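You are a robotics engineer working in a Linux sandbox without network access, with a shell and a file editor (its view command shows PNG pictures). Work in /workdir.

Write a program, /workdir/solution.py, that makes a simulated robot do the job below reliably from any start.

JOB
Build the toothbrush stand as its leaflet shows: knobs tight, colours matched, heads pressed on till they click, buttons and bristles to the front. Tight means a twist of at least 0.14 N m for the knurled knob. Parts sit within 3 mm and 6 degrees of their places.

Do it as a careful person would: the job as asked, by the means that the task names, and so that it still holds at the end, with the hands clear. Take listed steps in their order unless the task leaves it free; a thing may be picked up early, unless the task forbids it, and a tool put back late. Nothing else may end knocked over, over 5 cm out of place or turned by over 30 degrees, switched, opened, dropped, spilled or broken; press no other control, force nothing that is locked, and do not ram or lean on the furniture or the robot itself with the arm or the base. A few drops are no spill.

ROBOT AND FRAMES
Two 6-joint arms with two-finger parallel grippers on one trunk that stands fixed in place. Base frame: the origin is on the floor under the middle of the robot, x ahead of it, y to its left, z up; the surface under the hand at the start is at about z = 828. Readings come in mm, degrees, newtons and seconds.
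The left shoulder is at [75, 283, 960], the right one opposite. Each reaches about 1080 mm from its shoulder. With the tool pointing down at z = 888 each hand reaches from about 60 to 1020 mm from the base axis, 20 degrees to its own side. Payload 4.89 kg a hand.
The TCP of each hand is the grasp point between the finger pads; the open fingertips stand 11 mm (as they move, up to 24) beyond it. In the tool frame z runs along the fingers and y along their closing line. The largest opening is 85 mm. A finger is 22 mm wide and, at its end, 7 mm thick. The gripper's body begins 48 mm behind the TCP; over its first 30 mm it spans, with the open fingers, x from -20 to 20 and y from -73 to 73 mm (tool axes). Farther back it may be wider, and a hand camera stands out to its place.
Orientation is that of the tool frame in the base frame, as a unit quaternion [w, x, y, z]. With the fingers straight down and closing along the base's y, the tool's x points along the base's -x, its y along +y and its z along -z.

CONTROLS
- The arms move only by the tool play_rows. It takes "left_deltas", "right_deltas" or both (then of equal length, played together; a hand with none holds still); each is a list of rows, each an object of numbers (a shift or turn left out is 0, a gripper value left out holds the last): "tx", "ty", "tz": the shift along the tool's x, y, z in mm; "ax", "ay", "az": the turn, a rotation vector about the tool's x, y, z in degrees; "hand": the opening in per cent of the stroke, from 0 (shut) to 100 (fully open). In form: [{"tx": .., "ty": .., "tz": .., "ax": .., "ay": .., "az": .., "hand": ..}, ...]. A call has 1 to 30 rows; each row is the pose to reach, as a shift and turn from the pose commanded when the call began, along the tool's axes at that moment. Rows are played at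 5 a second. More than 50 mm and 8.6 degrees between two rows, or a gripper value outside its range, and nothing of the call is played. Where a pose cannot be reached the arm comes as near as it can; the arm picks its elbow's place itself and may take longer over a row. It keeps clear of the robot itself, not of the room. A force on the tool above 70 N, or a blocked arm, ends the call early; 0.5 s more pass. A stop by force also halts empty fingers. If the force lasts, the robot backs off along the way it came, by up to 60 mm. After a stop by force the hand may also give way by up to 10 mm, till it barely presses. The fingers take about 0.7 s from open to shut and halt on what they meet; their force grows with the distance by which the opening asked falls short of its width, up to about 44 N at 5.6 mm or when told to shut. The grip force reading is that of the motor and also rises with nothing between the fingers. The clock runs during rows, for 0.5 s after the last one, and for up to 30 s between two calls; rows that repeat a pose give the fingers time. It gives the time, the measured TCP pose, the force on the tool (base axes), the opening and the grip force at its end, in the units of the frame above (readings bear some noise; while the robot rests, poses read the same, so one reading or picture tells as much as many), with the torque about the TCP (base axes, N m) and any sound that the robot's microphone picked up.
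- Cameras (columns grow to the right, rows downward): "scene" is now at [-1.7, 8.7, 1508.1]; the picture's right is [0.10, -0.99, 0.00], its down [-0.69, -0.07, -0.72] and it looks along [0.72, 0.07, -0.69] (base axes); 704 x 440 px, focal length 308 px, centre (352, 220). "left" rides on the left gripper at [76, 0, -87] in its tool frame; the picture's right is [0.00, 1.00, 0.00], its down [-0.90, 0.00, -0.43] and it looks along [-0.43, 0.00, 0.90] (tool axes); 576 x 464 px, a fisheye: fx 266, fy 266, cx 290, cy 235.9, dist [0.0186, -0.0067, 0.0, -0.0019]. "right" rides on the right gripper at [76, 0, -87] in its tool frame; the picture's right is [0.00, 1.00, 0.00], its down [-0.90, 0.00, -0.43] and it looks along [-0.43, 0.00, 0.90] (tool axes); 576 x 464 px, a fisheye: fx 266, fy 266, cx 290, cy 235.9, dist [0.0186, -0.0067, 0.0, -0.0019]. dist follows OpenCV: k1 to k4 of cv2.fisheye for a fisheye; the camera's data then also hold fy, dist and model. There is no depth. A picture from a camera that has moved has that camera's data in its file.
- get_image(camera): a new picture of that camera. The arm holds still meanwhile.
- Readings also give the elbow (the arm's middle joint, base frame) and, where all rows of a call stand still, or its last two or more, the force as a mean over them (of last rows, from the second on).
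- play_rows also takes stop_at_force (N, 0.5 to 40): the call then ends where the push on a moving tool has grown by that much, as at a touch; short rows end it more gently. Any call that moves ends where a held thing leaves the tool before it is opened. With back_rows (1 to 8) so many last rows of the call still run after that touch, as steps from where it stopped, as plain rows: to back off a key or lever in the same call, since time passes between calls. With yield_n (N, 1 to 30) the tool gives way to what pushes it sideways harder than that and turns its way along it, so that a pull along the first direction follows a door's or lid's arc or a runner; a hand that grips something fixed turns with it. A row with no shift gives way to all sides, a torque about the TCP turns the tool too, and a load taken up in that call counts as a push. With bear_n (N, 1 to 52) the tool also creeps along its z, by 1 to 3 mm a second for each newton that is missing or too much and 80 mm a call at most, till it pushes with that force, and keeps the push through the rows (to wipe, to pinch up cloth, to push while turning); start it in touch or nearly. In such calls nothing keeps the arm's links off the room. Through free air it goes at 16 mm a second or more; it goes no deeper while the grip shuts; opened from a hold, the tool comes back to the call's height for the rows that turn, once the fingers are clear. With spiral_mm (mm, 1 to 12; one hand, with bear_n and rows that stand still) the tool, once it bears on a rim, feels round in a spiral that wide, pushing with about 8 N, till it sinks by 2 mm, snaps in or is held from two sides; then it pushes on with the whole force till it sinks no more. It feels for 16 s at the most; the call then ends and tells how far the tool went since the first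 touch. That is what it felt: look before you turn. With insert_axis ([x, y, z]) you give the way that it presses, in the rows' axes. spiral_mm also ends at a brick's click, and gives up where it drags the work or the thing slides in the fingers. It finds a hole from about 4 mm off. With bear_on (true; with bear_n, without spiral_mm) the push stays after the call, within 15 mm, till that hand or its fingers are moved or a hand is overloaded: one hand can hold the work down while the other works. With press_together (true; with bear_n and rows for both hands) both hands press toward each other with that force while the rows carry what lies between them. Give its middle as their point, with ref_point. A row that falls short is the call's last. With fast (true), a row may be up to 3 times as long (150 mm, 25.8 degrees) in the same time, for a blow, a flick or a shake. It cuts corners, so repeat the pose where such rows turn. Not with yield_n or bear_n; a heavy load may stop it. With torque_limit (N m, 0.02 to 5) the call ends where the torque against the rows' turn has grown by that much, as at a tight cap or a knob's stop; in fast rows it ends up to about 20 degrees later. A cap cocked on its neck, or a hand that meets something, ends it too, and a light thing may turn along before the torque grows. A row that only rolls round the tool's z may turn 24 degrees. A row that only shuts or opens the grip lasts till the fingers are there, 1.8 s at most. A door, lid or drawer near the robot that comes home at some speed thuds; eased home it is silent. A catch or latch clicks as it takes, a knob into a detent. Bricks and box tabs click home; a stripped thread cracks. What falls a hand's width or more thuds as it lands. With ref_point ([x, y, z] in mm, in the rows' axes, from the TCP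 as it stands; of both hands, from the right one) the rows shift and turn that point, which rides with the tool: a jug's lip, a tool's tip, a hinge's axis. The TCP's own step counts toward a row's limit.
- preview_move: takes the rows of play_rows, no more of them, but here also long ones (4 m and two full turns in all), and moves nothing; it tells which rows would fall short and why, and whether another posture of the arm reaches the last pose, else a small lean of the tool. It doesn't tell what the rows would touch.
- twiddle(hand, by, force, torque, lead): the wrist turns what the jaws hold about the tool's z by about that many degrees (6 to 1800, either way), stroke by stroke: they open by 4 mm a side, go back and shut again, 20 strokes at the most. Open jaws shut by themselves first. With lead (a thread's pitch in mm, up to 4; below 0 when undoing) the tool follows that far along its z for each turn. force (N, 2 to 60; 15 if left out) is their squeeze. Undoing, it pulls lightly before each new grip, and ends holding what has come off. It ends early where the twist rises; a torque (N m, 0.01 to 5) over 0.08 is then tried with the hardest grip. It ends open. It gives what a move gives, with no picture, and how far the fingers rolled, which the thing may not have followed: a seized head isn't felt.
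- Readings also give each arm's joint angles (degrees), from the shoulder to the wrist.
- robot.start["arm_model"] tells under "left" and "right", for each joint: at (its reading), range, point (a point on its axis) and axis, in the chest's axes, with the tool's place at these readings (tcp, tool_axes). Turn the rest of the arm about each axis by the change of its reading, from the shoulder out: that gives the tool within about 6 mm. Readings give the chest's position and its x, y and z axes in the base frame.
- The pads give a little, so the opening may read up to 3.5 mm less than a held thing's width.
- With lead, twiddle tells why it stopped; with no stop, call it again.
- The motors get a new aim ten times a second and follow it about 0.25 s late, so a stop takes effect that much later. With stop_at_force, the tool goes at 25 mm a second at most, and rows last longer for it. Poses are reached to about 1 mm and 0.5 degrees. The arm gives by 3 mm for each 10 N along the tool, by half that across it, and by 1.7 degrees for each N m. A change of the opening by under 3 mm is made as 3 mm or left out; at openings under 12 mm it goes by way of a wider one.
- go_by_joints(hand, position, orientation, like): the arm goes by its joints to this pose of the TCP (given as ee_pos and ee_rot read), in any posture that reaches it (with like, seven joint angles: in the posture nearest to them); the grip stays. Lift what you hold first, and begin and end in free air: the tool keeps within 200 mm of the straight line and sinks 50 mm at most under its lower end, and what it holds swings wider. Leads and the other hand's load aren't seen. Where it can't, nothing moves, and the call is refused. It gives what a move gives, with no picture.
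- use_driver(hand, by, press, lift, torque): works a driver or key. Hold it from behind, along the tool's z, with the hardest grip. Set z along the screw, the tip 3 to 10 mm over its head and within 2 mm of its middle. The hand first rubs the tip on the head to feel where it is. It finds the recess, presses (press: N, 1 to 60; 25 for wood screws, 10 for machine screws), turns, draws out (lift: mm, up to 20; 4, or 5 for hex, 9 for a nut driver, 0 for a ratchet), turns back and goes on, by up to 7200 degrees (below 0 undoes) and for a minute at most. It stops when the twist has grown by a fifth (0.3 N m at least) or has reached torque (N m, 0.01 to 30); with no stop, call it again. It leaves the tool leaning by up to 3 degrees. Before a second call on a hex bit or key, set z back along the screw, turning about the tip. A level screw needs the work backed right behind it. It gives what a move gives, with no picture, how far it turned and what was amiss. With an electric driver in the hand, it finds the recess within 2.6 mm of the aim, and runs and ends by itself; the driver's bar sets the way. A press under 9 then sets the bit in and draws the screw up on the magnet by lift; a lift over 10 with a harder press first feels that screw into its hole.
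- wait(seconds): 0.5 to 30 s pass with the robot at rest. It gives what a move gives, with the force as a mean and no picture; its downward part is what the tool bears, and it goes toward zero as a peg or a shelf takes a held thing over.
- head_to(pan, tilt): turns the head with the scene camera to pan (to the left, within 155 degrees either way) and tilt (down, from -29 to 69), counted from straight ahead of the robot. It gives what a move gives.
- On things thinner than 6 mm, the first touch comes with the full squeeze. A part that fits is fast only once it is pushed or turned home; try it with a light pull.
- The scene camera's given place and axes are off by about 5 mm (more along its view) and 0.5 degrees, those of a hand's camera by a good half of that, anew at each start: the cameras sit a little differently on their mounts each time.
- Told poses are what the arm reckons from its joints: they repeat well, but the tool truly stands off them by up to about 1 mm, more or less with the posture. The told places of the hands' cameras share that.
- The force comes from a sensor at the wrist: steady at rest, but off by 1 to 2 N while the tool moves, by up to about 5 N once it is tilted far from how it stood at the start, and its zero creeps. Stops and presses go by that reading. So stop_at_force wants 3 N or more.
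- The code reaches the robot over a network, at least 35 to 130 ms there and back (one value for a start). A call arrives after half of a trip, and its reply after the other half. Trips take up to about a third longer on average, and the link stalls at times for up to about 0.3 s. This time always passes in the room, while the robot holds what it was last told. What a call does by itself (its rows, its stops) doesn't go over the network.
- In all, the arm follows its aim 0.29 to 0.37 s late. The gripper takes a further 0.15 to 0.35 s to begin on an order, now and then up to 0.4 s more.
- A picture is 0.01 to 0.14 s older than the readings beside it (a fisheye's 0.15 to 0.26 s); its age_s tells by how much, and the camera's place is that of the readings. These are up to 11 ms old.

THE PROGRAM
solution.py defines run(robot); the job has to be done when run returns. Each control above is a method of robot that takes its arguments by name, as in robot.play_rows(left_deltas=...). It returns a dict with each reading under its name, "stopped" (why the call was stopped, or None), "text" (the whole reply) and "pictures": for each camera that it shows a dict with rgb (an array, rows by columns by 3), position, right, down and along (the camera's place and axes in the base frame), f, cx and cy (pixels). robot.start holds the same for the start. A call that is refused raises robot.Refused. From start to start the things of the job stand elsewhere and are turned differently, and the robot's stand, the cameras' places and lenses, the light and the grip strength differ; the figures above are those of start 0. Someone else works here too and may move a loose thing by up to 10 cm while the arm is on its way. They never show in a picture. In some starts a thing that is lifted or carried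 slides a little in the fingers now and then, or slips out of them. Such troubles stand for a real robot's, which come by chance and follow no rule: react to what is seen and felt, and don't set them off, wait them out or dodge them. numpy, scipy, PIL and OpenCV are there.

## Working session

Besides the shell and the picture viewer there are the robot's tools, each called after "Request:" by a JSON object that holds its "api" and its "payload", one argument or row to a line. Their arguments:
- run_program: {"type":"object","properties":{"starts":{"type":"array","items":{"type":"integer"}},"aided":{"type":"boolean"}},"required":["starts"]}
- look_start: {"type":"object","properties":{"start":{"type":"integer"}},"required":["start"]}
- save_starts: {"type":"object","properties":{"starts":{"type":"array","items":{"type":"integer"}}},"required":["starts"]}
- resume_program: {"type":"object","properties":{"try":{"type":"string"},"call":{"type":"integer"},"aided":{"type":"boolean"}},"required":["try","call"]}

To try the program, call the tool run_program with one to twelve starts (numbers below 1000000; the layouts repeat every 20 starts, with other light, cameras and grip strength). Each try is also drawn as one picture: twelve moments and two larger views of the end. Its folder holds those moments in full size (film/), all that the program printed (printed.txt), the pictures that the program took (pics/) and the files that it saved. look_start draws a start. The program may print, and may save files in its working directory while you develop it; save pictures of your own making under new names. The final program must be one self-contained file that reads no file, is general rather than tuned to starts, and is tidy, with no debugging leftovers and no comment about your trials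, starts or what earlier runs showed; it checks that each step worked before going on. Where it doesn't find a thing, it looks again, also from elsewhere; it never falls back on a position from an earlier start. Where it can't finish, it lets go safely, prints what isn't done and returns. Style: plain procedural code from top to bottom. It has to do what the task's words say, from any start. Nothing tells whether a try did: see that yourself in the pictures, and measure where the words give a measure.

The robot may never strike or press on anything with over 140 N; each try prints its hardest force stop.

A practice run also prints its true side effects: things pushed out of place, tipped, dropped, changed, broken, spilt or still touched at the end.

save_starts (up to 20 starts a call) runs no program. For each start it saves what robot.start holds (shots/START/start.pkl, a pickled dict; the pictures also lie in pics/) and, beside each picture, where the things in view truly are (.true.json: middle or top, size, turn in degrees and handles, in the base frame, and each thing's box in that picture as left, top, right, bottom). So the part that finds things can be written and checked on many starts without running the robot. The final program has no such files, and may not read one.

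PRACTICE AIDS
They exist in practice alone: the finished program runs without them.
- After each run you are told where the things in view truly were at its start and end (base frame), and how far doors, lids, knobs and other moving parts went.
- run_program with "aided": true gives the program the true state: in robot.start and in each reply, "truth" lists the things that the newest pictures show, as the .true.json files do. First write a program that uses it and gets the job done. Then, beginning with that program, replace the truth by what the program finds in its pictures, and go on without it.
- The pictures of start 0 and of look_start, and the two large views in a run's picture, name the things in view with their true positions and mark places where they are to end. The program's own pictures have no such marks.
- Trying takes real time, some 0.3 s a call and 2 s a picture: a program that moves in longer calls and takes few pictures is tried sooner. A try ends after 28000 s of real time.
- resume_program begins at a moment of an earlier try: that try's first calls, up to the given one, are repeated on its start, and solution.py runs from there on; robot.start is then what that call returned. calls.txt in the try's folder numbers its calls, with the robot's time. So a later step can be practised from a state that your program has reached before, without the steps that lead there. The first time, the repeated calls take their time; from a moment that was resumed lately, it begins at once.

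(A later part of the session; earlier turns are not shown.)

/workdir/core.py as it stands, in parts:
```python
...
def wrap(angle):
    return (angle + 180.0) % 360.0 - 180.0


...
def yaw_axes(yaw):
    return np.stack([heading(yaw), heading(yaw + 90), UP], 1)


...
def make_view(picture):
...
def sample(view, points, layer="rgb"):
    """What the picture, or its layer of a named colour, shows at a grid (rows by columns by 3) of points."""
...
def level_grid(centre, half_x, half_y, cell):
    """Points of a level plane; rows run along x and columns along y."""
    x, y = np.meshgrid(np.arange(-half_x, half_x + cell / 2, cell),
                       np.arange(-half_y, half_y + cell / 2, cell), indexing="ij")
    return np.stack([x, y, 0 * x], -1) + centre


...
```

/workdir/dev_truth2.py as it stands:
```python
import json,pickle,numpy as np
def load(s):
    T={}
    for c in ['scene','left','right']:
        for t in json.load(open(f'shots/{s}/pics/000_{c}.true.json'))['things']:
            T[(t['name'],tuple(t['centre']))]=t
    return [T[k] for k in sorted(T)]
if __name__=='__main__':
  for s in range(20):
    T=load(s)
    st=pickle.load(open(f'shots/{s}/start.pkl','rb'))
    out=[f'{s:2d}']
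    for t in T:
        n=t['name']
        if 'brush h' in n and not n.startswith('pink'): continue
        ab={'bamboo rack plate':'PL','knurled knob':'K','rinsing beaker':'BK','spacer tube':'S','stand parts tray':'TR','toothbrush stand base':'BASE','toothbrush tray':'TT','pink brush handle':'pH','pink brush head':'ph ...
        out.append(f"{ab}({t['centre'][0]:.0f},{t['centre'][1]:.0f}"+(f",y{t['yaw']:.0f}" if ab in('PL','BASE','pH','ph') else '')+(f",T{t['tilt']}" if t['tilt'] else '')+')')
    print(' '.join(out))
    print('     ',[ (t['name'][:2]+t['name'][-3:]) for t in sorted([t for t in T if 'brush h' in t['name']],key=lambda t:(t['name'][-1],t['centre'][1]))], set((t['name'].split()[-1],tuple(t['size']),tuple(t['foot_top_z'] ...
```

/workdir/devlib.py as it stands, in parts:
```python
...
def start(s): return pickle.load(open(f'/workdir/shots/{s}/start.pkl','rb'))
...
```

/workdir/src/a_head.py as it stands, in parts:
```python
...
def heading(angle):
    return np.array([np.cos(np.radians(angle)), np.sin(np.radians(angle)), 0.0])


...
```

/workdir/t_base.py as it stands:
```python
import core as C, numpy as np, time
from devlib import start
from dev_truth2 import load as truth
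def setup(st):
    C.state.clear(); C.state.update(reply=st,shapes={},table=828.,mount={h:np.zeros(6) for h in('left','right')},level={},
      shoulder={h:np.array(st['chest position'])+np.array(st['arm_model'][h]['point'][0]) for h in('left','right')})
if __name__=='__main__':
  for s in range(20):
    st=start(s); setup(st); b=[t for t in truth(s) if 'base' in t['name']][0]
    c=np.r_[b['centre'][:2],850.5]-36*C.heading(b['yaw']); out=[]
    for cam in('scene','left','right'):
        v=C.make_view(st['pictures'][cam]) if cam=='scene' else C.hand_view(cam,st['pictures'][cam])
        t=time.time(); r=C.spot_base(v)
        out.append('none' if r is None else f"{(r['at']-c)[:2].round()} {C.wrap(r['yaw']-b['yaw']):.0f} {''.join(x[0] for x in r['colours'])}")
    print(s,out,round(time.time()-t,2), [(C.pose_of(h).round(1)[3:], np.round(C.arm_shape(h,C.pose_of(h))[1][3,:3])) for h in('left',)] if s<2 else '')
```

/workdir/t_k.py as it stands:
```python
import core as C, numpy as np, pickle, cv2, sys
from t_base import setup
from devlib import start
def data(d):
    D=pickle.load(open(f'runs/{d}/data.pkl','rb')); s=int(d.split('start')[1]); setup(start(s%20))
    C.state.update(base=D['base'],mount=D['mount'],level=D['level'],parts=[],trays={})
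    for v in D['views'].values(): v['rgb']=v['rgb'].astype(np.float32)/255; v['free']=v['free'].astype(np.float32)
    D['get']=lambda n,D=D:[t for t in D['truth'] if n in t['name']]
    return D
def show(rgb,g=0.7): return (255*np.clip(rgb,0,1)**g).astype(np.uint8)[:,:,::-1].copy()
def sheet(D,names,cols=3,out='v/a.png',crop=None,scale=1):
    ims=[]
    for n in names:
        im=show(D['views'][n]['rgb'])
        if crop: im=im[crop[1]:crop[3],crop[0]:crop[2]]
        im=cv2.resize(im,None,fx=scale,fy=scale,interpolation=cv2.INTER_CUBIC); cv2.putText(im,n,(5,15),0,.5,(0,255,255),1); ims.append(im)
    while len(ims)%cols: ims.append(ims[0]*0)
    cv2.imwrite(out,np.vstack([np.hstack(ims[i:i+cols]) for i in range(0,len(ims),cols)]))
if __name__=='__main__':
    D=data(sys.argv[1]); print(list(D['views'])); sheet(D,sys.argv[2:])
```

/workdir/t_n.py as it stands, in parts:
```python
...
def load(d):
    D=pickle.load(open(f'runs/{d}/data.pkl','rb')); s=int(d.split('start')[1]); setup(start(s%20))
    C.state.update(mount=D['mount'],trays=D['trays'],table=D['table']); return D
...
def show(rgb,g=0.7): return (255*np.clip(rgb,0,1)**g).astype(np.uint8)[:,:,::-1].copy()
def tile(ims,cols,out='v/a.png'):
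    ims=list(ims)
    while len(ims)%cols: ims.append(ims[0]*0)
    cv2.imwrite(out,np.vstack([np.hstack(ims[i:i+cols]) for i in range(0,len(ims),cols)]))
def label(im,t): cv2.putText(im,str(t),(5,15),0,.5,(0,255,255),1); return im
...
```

View /workdir/v/a.png

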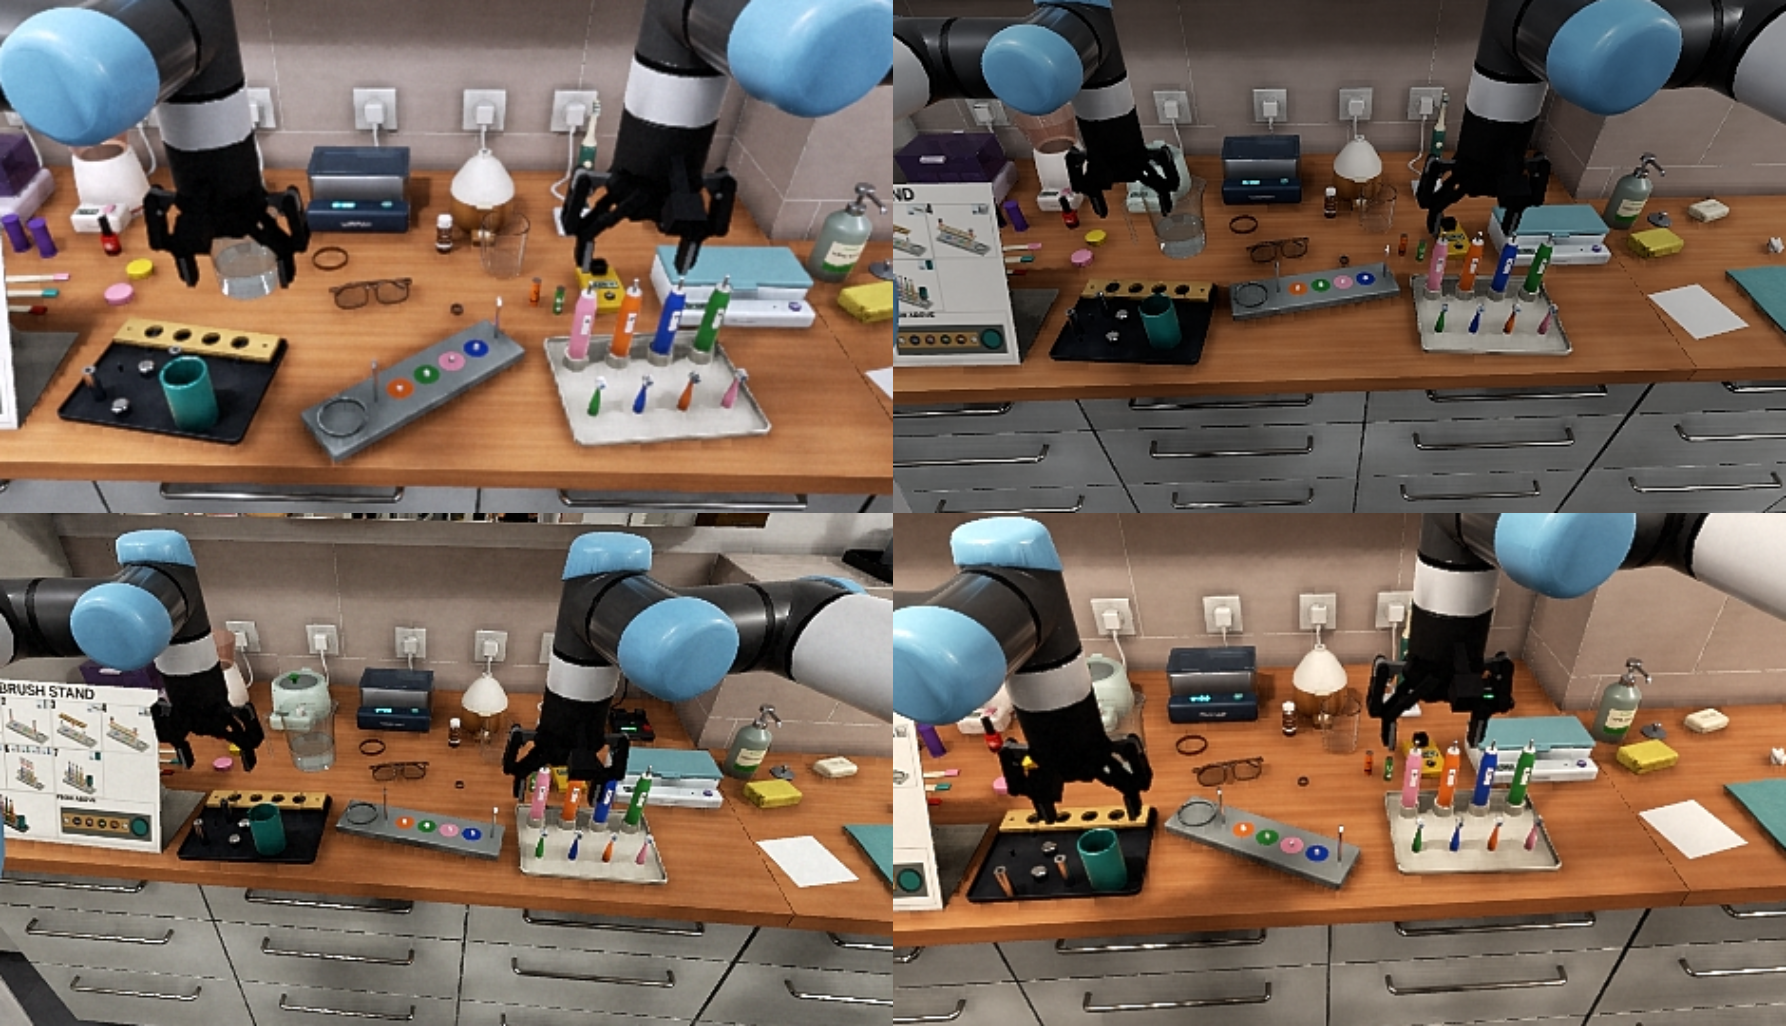

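```bash
cd /workdir; cat > t_cl.py <<'E'
import core as C, numpy as np, cv2
from dev_truth2 import load
from t_base import setup
from devlib import start
from t_n import tile,show,label
ims=[]
for s in (17,6,4,0,9,13):
    st=start(s); setup(st); v=C.make_view(st['pictures']['scene']); T=load(s)
    tt=[t for t in T if t['name']=='toothbrush tray'][0]; bt=[t for t in T if t['name']=='stand parts tray'][0]
    c=np.array([tt['centre'][0]+130,(tt['centre'][1]+bt['centre'][1])/2,828.]); g=C.level_grid(c,300,580,1.4)[::-1,::-1]
    im=show(C.sample(v,np.ascontiguousarray(g)))
    px=lambda P:(int((c[1]+580-P[1])/1.4),int((c[0]+300-P[0])/1.4))
    for t in (tt,bt):
        A=C.yaw_axes(t['yaw'] if abs(C.wrap(t['yaw']+90))<45 else t['yaw']+180)
        for back in (165,225): cv2.line(im,px(t['centre']+A@(-300,back,0)),px(t['centre']+A@(300,back,0)),(0,255,255),1)
    ims.append(label(im,s))
tile(ims,2)
E
python3 t_cl.py
```

```text
Traceback (most recent call last):
  File "/workdir/t_cl.py", line 9, in <module>
    tt=[t for t in T if t['name']=='toothbrush tray'][0]; bt=[t for t in T if t['name']=='stand parts tray'][0]
       ~~~~~~~~~~~~~~~~~~~~~~~~~~~~~~~~~~~~~~~~~~~~~~^^^
IndexError: list index out of range
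```

```bash
cd /workdir; python3 -c "
from dev_truth2 import load
print(sorted(set(t['name'] for s in range(20) for t in load(s))))
print([t for t in load(17) if 'tray' in t['name']])"; python3 - <<'E'
import re
s=open('/workdir/t_cl.py').read()
s=s.replace("""tt=[t for t in T if t['name']=='toothbrush tray'][0]; bt=[t for t in T if t['name']=='stand parts tray'][0]""","""H=np.mean([t['centre'] for t in T if 'brush h' in t['name']],0); P=[t for t in T if 'plate' in t['name']][0]
    tt=dict(centre=H,yaw=[t for t in T if 'handle' in t['name']][0]['yaw']); bt=dict(centre=np.array(P['centre'])-70*C.heading(P['yaw']%180),yaw=P['yaw'])""").replace("P['yaw']%180)","P['yaw']%180-90)").replace("px(t['centre']+A@(-300,back,0)),px(t['centre']+A@(300,back,0))","px(np.array(t['centre'])+A@(-300,back,0)),px(np.array(t['centre'])+A@(300,back,0))")
open('/workdir/t_cl.py','w').write(s)
E
python3 t_cl.py
```

```text
['bamboo rack plate', 'blue brush handle', 'blue brush head', 'green brush handle', 'green brush head', 'knurled knob', 'orange brush handle', 'orange brush head', 'pink brush handle', 'pink brush head', 'rinsing beaker', 'spacer tube', 'stand parts tray', 'toothbrush stand base', 'toothbrush tray']
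[{'name': 'stand parts tray', 'centre': [666.0, 356.0, 837.0], 'size': [260.0, 200.0, 18.0], 'yaw': -99.0, 'tilt': 0, 'foot_top_z': [828.0, 846.0], 'box': [472, 193, 562, 295]}]
```

View /workdir/v/a.png

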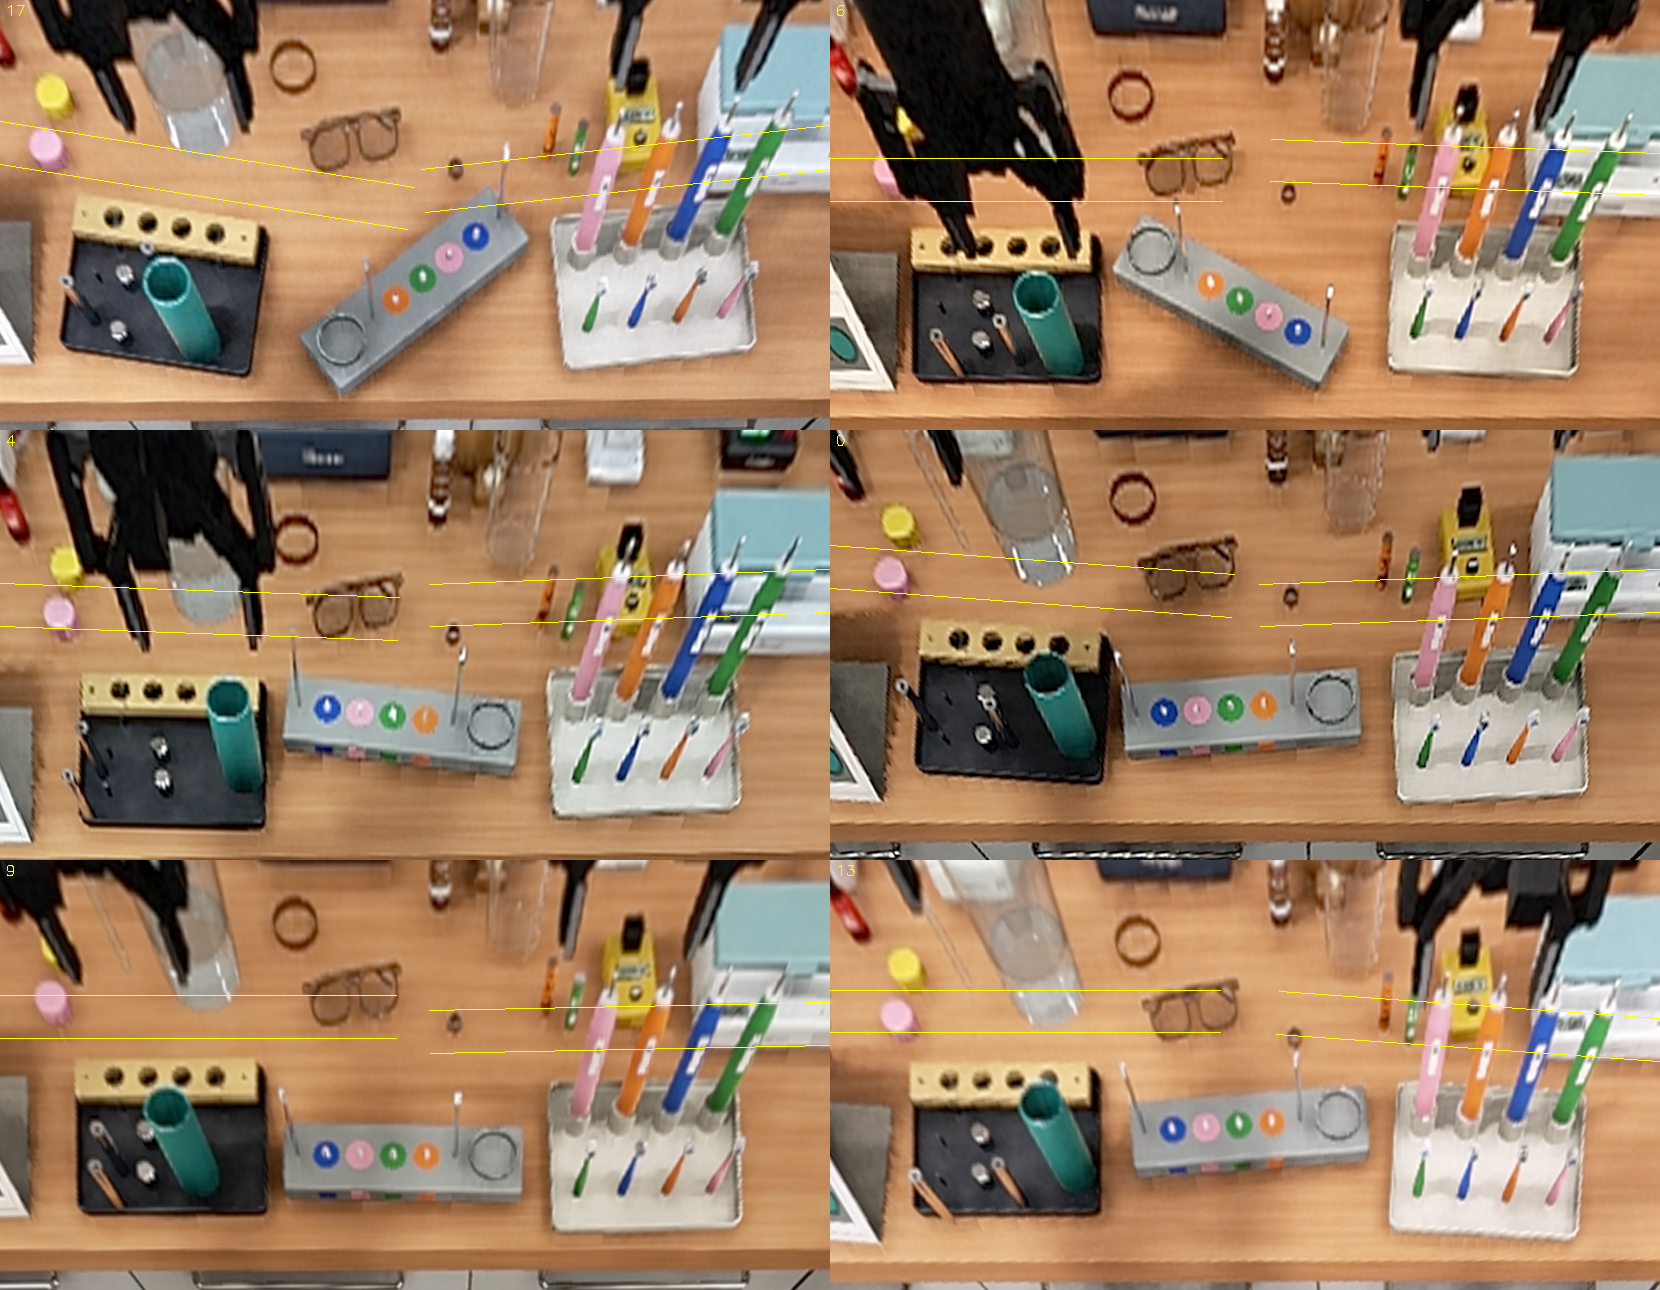

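```bash
cd /workdir; cat > t_d.py <<'E'
import t_k, numpy as np, cv2
from t_n import *
ims=[]
for d in ('010_start17','010_start12'):
    D=t_k.data(d)
    for n,v in D['views'].items():
        if n[0]!='D': continue
        L=[t for t in v['truth'] if t['tilt']>10]
        print(d,n,[(t['name'][:12],t['centre'],t['tilt']) for t in L],np.round(v['place']))
        for t in L:
            c=np.array(t['centre'])
            if c[2]>800 and np.linalg.norm(c-v['place'])<330 and n[:2]==n[:2]:
                g=C.level_grid(c,50,50,.4); ims.append(label(show(C.sample(v,g)),d[-2:]+n+t['name'][:9]))
print(len(ims)); tile(ims[:35],7)
E
python3 t_d.py
```

```text
010_start17 D0pre [] [ 551.  456. 1076.]
010_start17 D0shut [] [552. 456. 966.]
010_start17 D0held [] [ 553.  456. 1076.]
010_start17 D0v0 [('spacer tube', [560.0, -60.0, 835.0], 90)] [ 546.  133. 1112.]
010_start17 D0v1 [('spacer tube', [560.0, -60.0, 835.0], 90)] [ 534. -128. 1053.]
010_start17 D0v2 [('spacer tube', [560.0, -60.0, 835.0], 90)] [ 537.   10. 1053.]
010_start17 D1pre [('spacer tube', [560.0, -60.0, 835.0], 90)] [ 525.  415. 1055.]
010_start17 D1shut [('spacer tube', [560.0, -60.0, 835.0], 90)] [526. 416. 947.]
010_start17 D1held [('spacer tube', [560.0, -60.0, 835.0], 90)] [ 526.  414. 1056.]
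010_start17 D1v0 [('spacer tube', [560.0, -60.0, 835.0], 90), ('knurled knob', [821.0, 219.0, 839.0], 86)] [ 646.  153. 1113.]
010_start17 D1v1 [('spacer tube', [560.0, -60.0, 835.0], 90), ('knurled knob', [821.0, 219.0, 839.0], 86)] [ 795.  151. 1052.]
010_start17 D1v2 [('spacer tube', [560.0, -60.0, 835.0], 90), ('knurled knob', [821.0, 219.0, 839.0], 86)] [ 798.  290. 1053.]
010_start17 D2pre [('spacer tube', [560.0, -60.0, 835.0], 90), ('knurled knob', [821.0, 219.0, 839.0], 86)] [ 594.  353. 1077.]
010_start17 D2shut [('spacer tube', [560.0, -60.0, 835.0], 90), ('knurled knob', [821.0, 219.0, 839.0], 86)] [594. 353. 967.]
010_start17 D2held [('spacer tube', [560.0, -60.0, 835.0], 90), ('knurled knob', [821.0, 219.0, 839.0], 86)] [ 595.  353. 1077.]
010_start17 D2v0 [('spacer tube', [560.0, -60.0, 835.0], 90), ('spacer tube', [708.0, -77.0, 857.0], 90), ('knurled knob', [821.0, 219.0, 839.0], 86)] [ 605.  -50. 1113.]
010_start17 D2v1 [('spacer tube', [560.0, -60.0, 835.0], 90), ('spacer tube', [708.0, -77.0, 857.0], 90), ('knurled knob', [821.0, 219.0, 839.0], 86)] [ 682. -146. 1052.]
010_start17 D2v2 [('spacer tube', [560.0, -60.0, 835.0], 90), ('spacer tube', [708.0, -77.0, 857.0], 90), ('knurled knob', [821.0, 219.0, 839.0], 86)] [ 684.   -6. 1052.]
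010_start17 D3pre [('spacer tube', [560.0, -60.0, 835.0], 90), ('spacer tube', [708.0, -77.0, 857.0], 90), ('knurled knob', [821.0, 219.0, 839.0], 86)] [ 600.  406. 1059.]
010_start17 D3shut [('spacer tube', [560.0, -60.0, 835.0], 90), ('spacer tube', [708.0, -77.0, 857.0], 90), ('knurled knob', [821.0, 219.0, 839.0], 86)] [600. 406. 947.]
010_start17 D3held [('spacer tube', [560.0, -60.0, 835.0], 90), ('spacer tube', [708.0, -77.0, 857.0], 90), ('knurled knob', [821.0, 219.0, 839.0], 86)] [ 601.  407. 1057.]
010_start17 D3v0 [('spacer tube', [560.0, -60.0, 835.0], 90), ('spacer tube', [708.0, -77.0, 857.0], 90), ('knurled knob', [821.0, 219.0, 839.0], 86)] [ 584.   10. 1112.]
010_start17 D3v1 [('spacer tube', [560.0, -60.0, 835.0], 90), ('spacer tube', [708.0, -77.0, 857.0], 90), ('knurled knob', [821.0, 219.0, 839.0], 86)] [ 672.  -14. 1052.]
010_start17 D3v2 [('spacer tube', [560.0, -60.0, 835.0], 90), ('spacer tube', [708.0, -77.0, 857.0], 90), ('knurled knob', [821.0, 219.0, 839.0], 86)] [ 675.  127. 1052.]
010_start17 D4pre [('spacer tube', [560.0, -60.0, 835.0], 90), ('spacer tube', [708.0, -77.0, 857.0], 90), ('knurled knob', [821.0, 219.0, 839.0], 86)] [ 520.  313. 1105.]
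010_start17 D4shut [('spacer tube', [560.0, -60.0, 835.0], 90), ('spacer tube', [708.0, -77.0, 857.0], 90), ('knurled knob', [821.0, 219.0, 839.0], 86)] [520. 313. 994.]
010_start17 D4held [('spacer tube', [560.0, -60.0, 835.0], 90), ('spacer tube', [708.0, -77.0, 857.0], 90), ('knurled knob', [821.0, 219.0, 839.0], 86)] [ 521.  314. 1105.]
010_start17 D4v0 [('spacer tube', [560.0, -60.0, 835.0], 90), ('spacer tube', [708.0, -77.0, 857.0], 90), ('rinsing beak', [798.0, -14.0, 856.0], 90), ('knurled knob', [821.0, 219.0, 839.0], 86)] [ 566.  142. 1112.]
010_start17 D4v1 [('spacer tube', [560.0, -60.0, 835.0], 90), ('spacer tube', [708.0, -77.0, 857.0], 90), ('rinsing beak', [798.0, -14.0, 856.0], 90), ('knurled knob', [821.0, 219.0, 839.0], 86)] [ 771.  -82. 1053.]
010_start17 D4v2 [('spacer tube', [560.0, -60.0, 835.0], 90), ('spacer tube', [708.0, -77.0, 857.0], 90), ('rinsing beak', [798.0, -14.0, 856.0], 90), ('knurled knob', [821.0, 219.0, 839.0], 86)] [ 774.   56. 1052.]
010_start12 D0pre [] [ 497. -388. 1079.]
010_start12 D0shut [] [ 498. -388.  969.]
010_start12 D0held [] [ 497. -387. 1079.]
010_start12 D0v0 [('pink brush h', [588.0, -152.0, 840.0], 78)] [ 524. -148. 1112.]
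010_start12 D0v1 [('pink brush h', [588.0, -152.0, 840.0], 78)] [ 560. -224. 1052.]
010_start12 D0v2 [('pink brush h', [588.0, -152.0, 840.0], 78)] [ 566.  -79. 1052.]
010_start12 D1pre [('pink brush h', [588.0, -152.0, 840.0], 78)] [ 496. -263. 1078.]
010_start12 D1shut [('pink brush h', [588.0, -152.0, 840.0], 78)] [ 497. -263.  969.]
010_start12 D1held [('pink brush h', [588.0, -152.0, 840.0], 78)] [ 498. -263. 1080.]
010_start12 D1v0 [('pink brush h', [588.0, -152.0, 840.0], 78)] [ 563.   67. 1112.]
010_start12 D1v1 [('pink brush h', [588.0, -152.0, 840.0], 78)] [ 613.  -11. 1052.]
010_start12 D1v2 [('pink brush h', [588.0, -152.0, 840.0], 78)] [ 618.  134. 1052.]
010_start12 D2pre [('pink brush h', [588.0, -152.0, 840.0], 78)] [ 595. -203. 1137.]
010_start12 D2shut [('pink brush h', [588.0, -152.0, 839.0], 78)] [ 594. -202. 1027.]
010_start12 D2held [('pink brush h', [588.0, -152.0, 839.0], 78)] [ 594. -204. 1137.]
010_start12 D2v0 [('pink brush h', [588.0, -152.0, 839.0], 78)] [ 543. -127. 1111.]
010_start12 D2v1 [('pink brush h', [588.0, -152.0, 839.0], 78)] [ 592. -199. 1052.]
010_start12 D2v2 [('pink brush h', [588.0, -152.0, 839.0], 78)] [ 597.  -53. 1052.]
010_start12 D3pre [('pink brush h', [588.0, -152.0, 839.0], 78)] [ 593. -265. 1137.]
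010_start12 D3shut [('pink brush h', [588.0, -152.0, 839.0], 78)] [ 595. -265. 1027.]
010_start12 D3held [('pink brush h', [588.0, -152.0, 839.0], 78)] [ 595. -265. 1137.]
010_start12 D3v0 [('orange brush', [226.0, -311.0, 13.0], 90), ('blue brush h', [654.0, 20.0, 858.0], 86), ('pink brush h', [588.0, -152.0, 839.0], 78)] [ 563.   66. 1112.]
010_start12 D3v1 [('orange brush', [525.0, -1457.0, 13.0], 90), ('blue brush h', [654.0, 20.0, 858.0], 86), ('pink brush h', [588.0, -152.0, 839.0], 78)] [ 162. -359. 1066.]
010_start12 D3v2 [('orange brush', [525.0, -1457.0, 13.0], 90), ('blue brush h', [654.0, 20.0, 858.0], 86), ('pink brush h', [588.0, -152.0, 839.0], 78)] [ 162. -359. 1066.]
43
```

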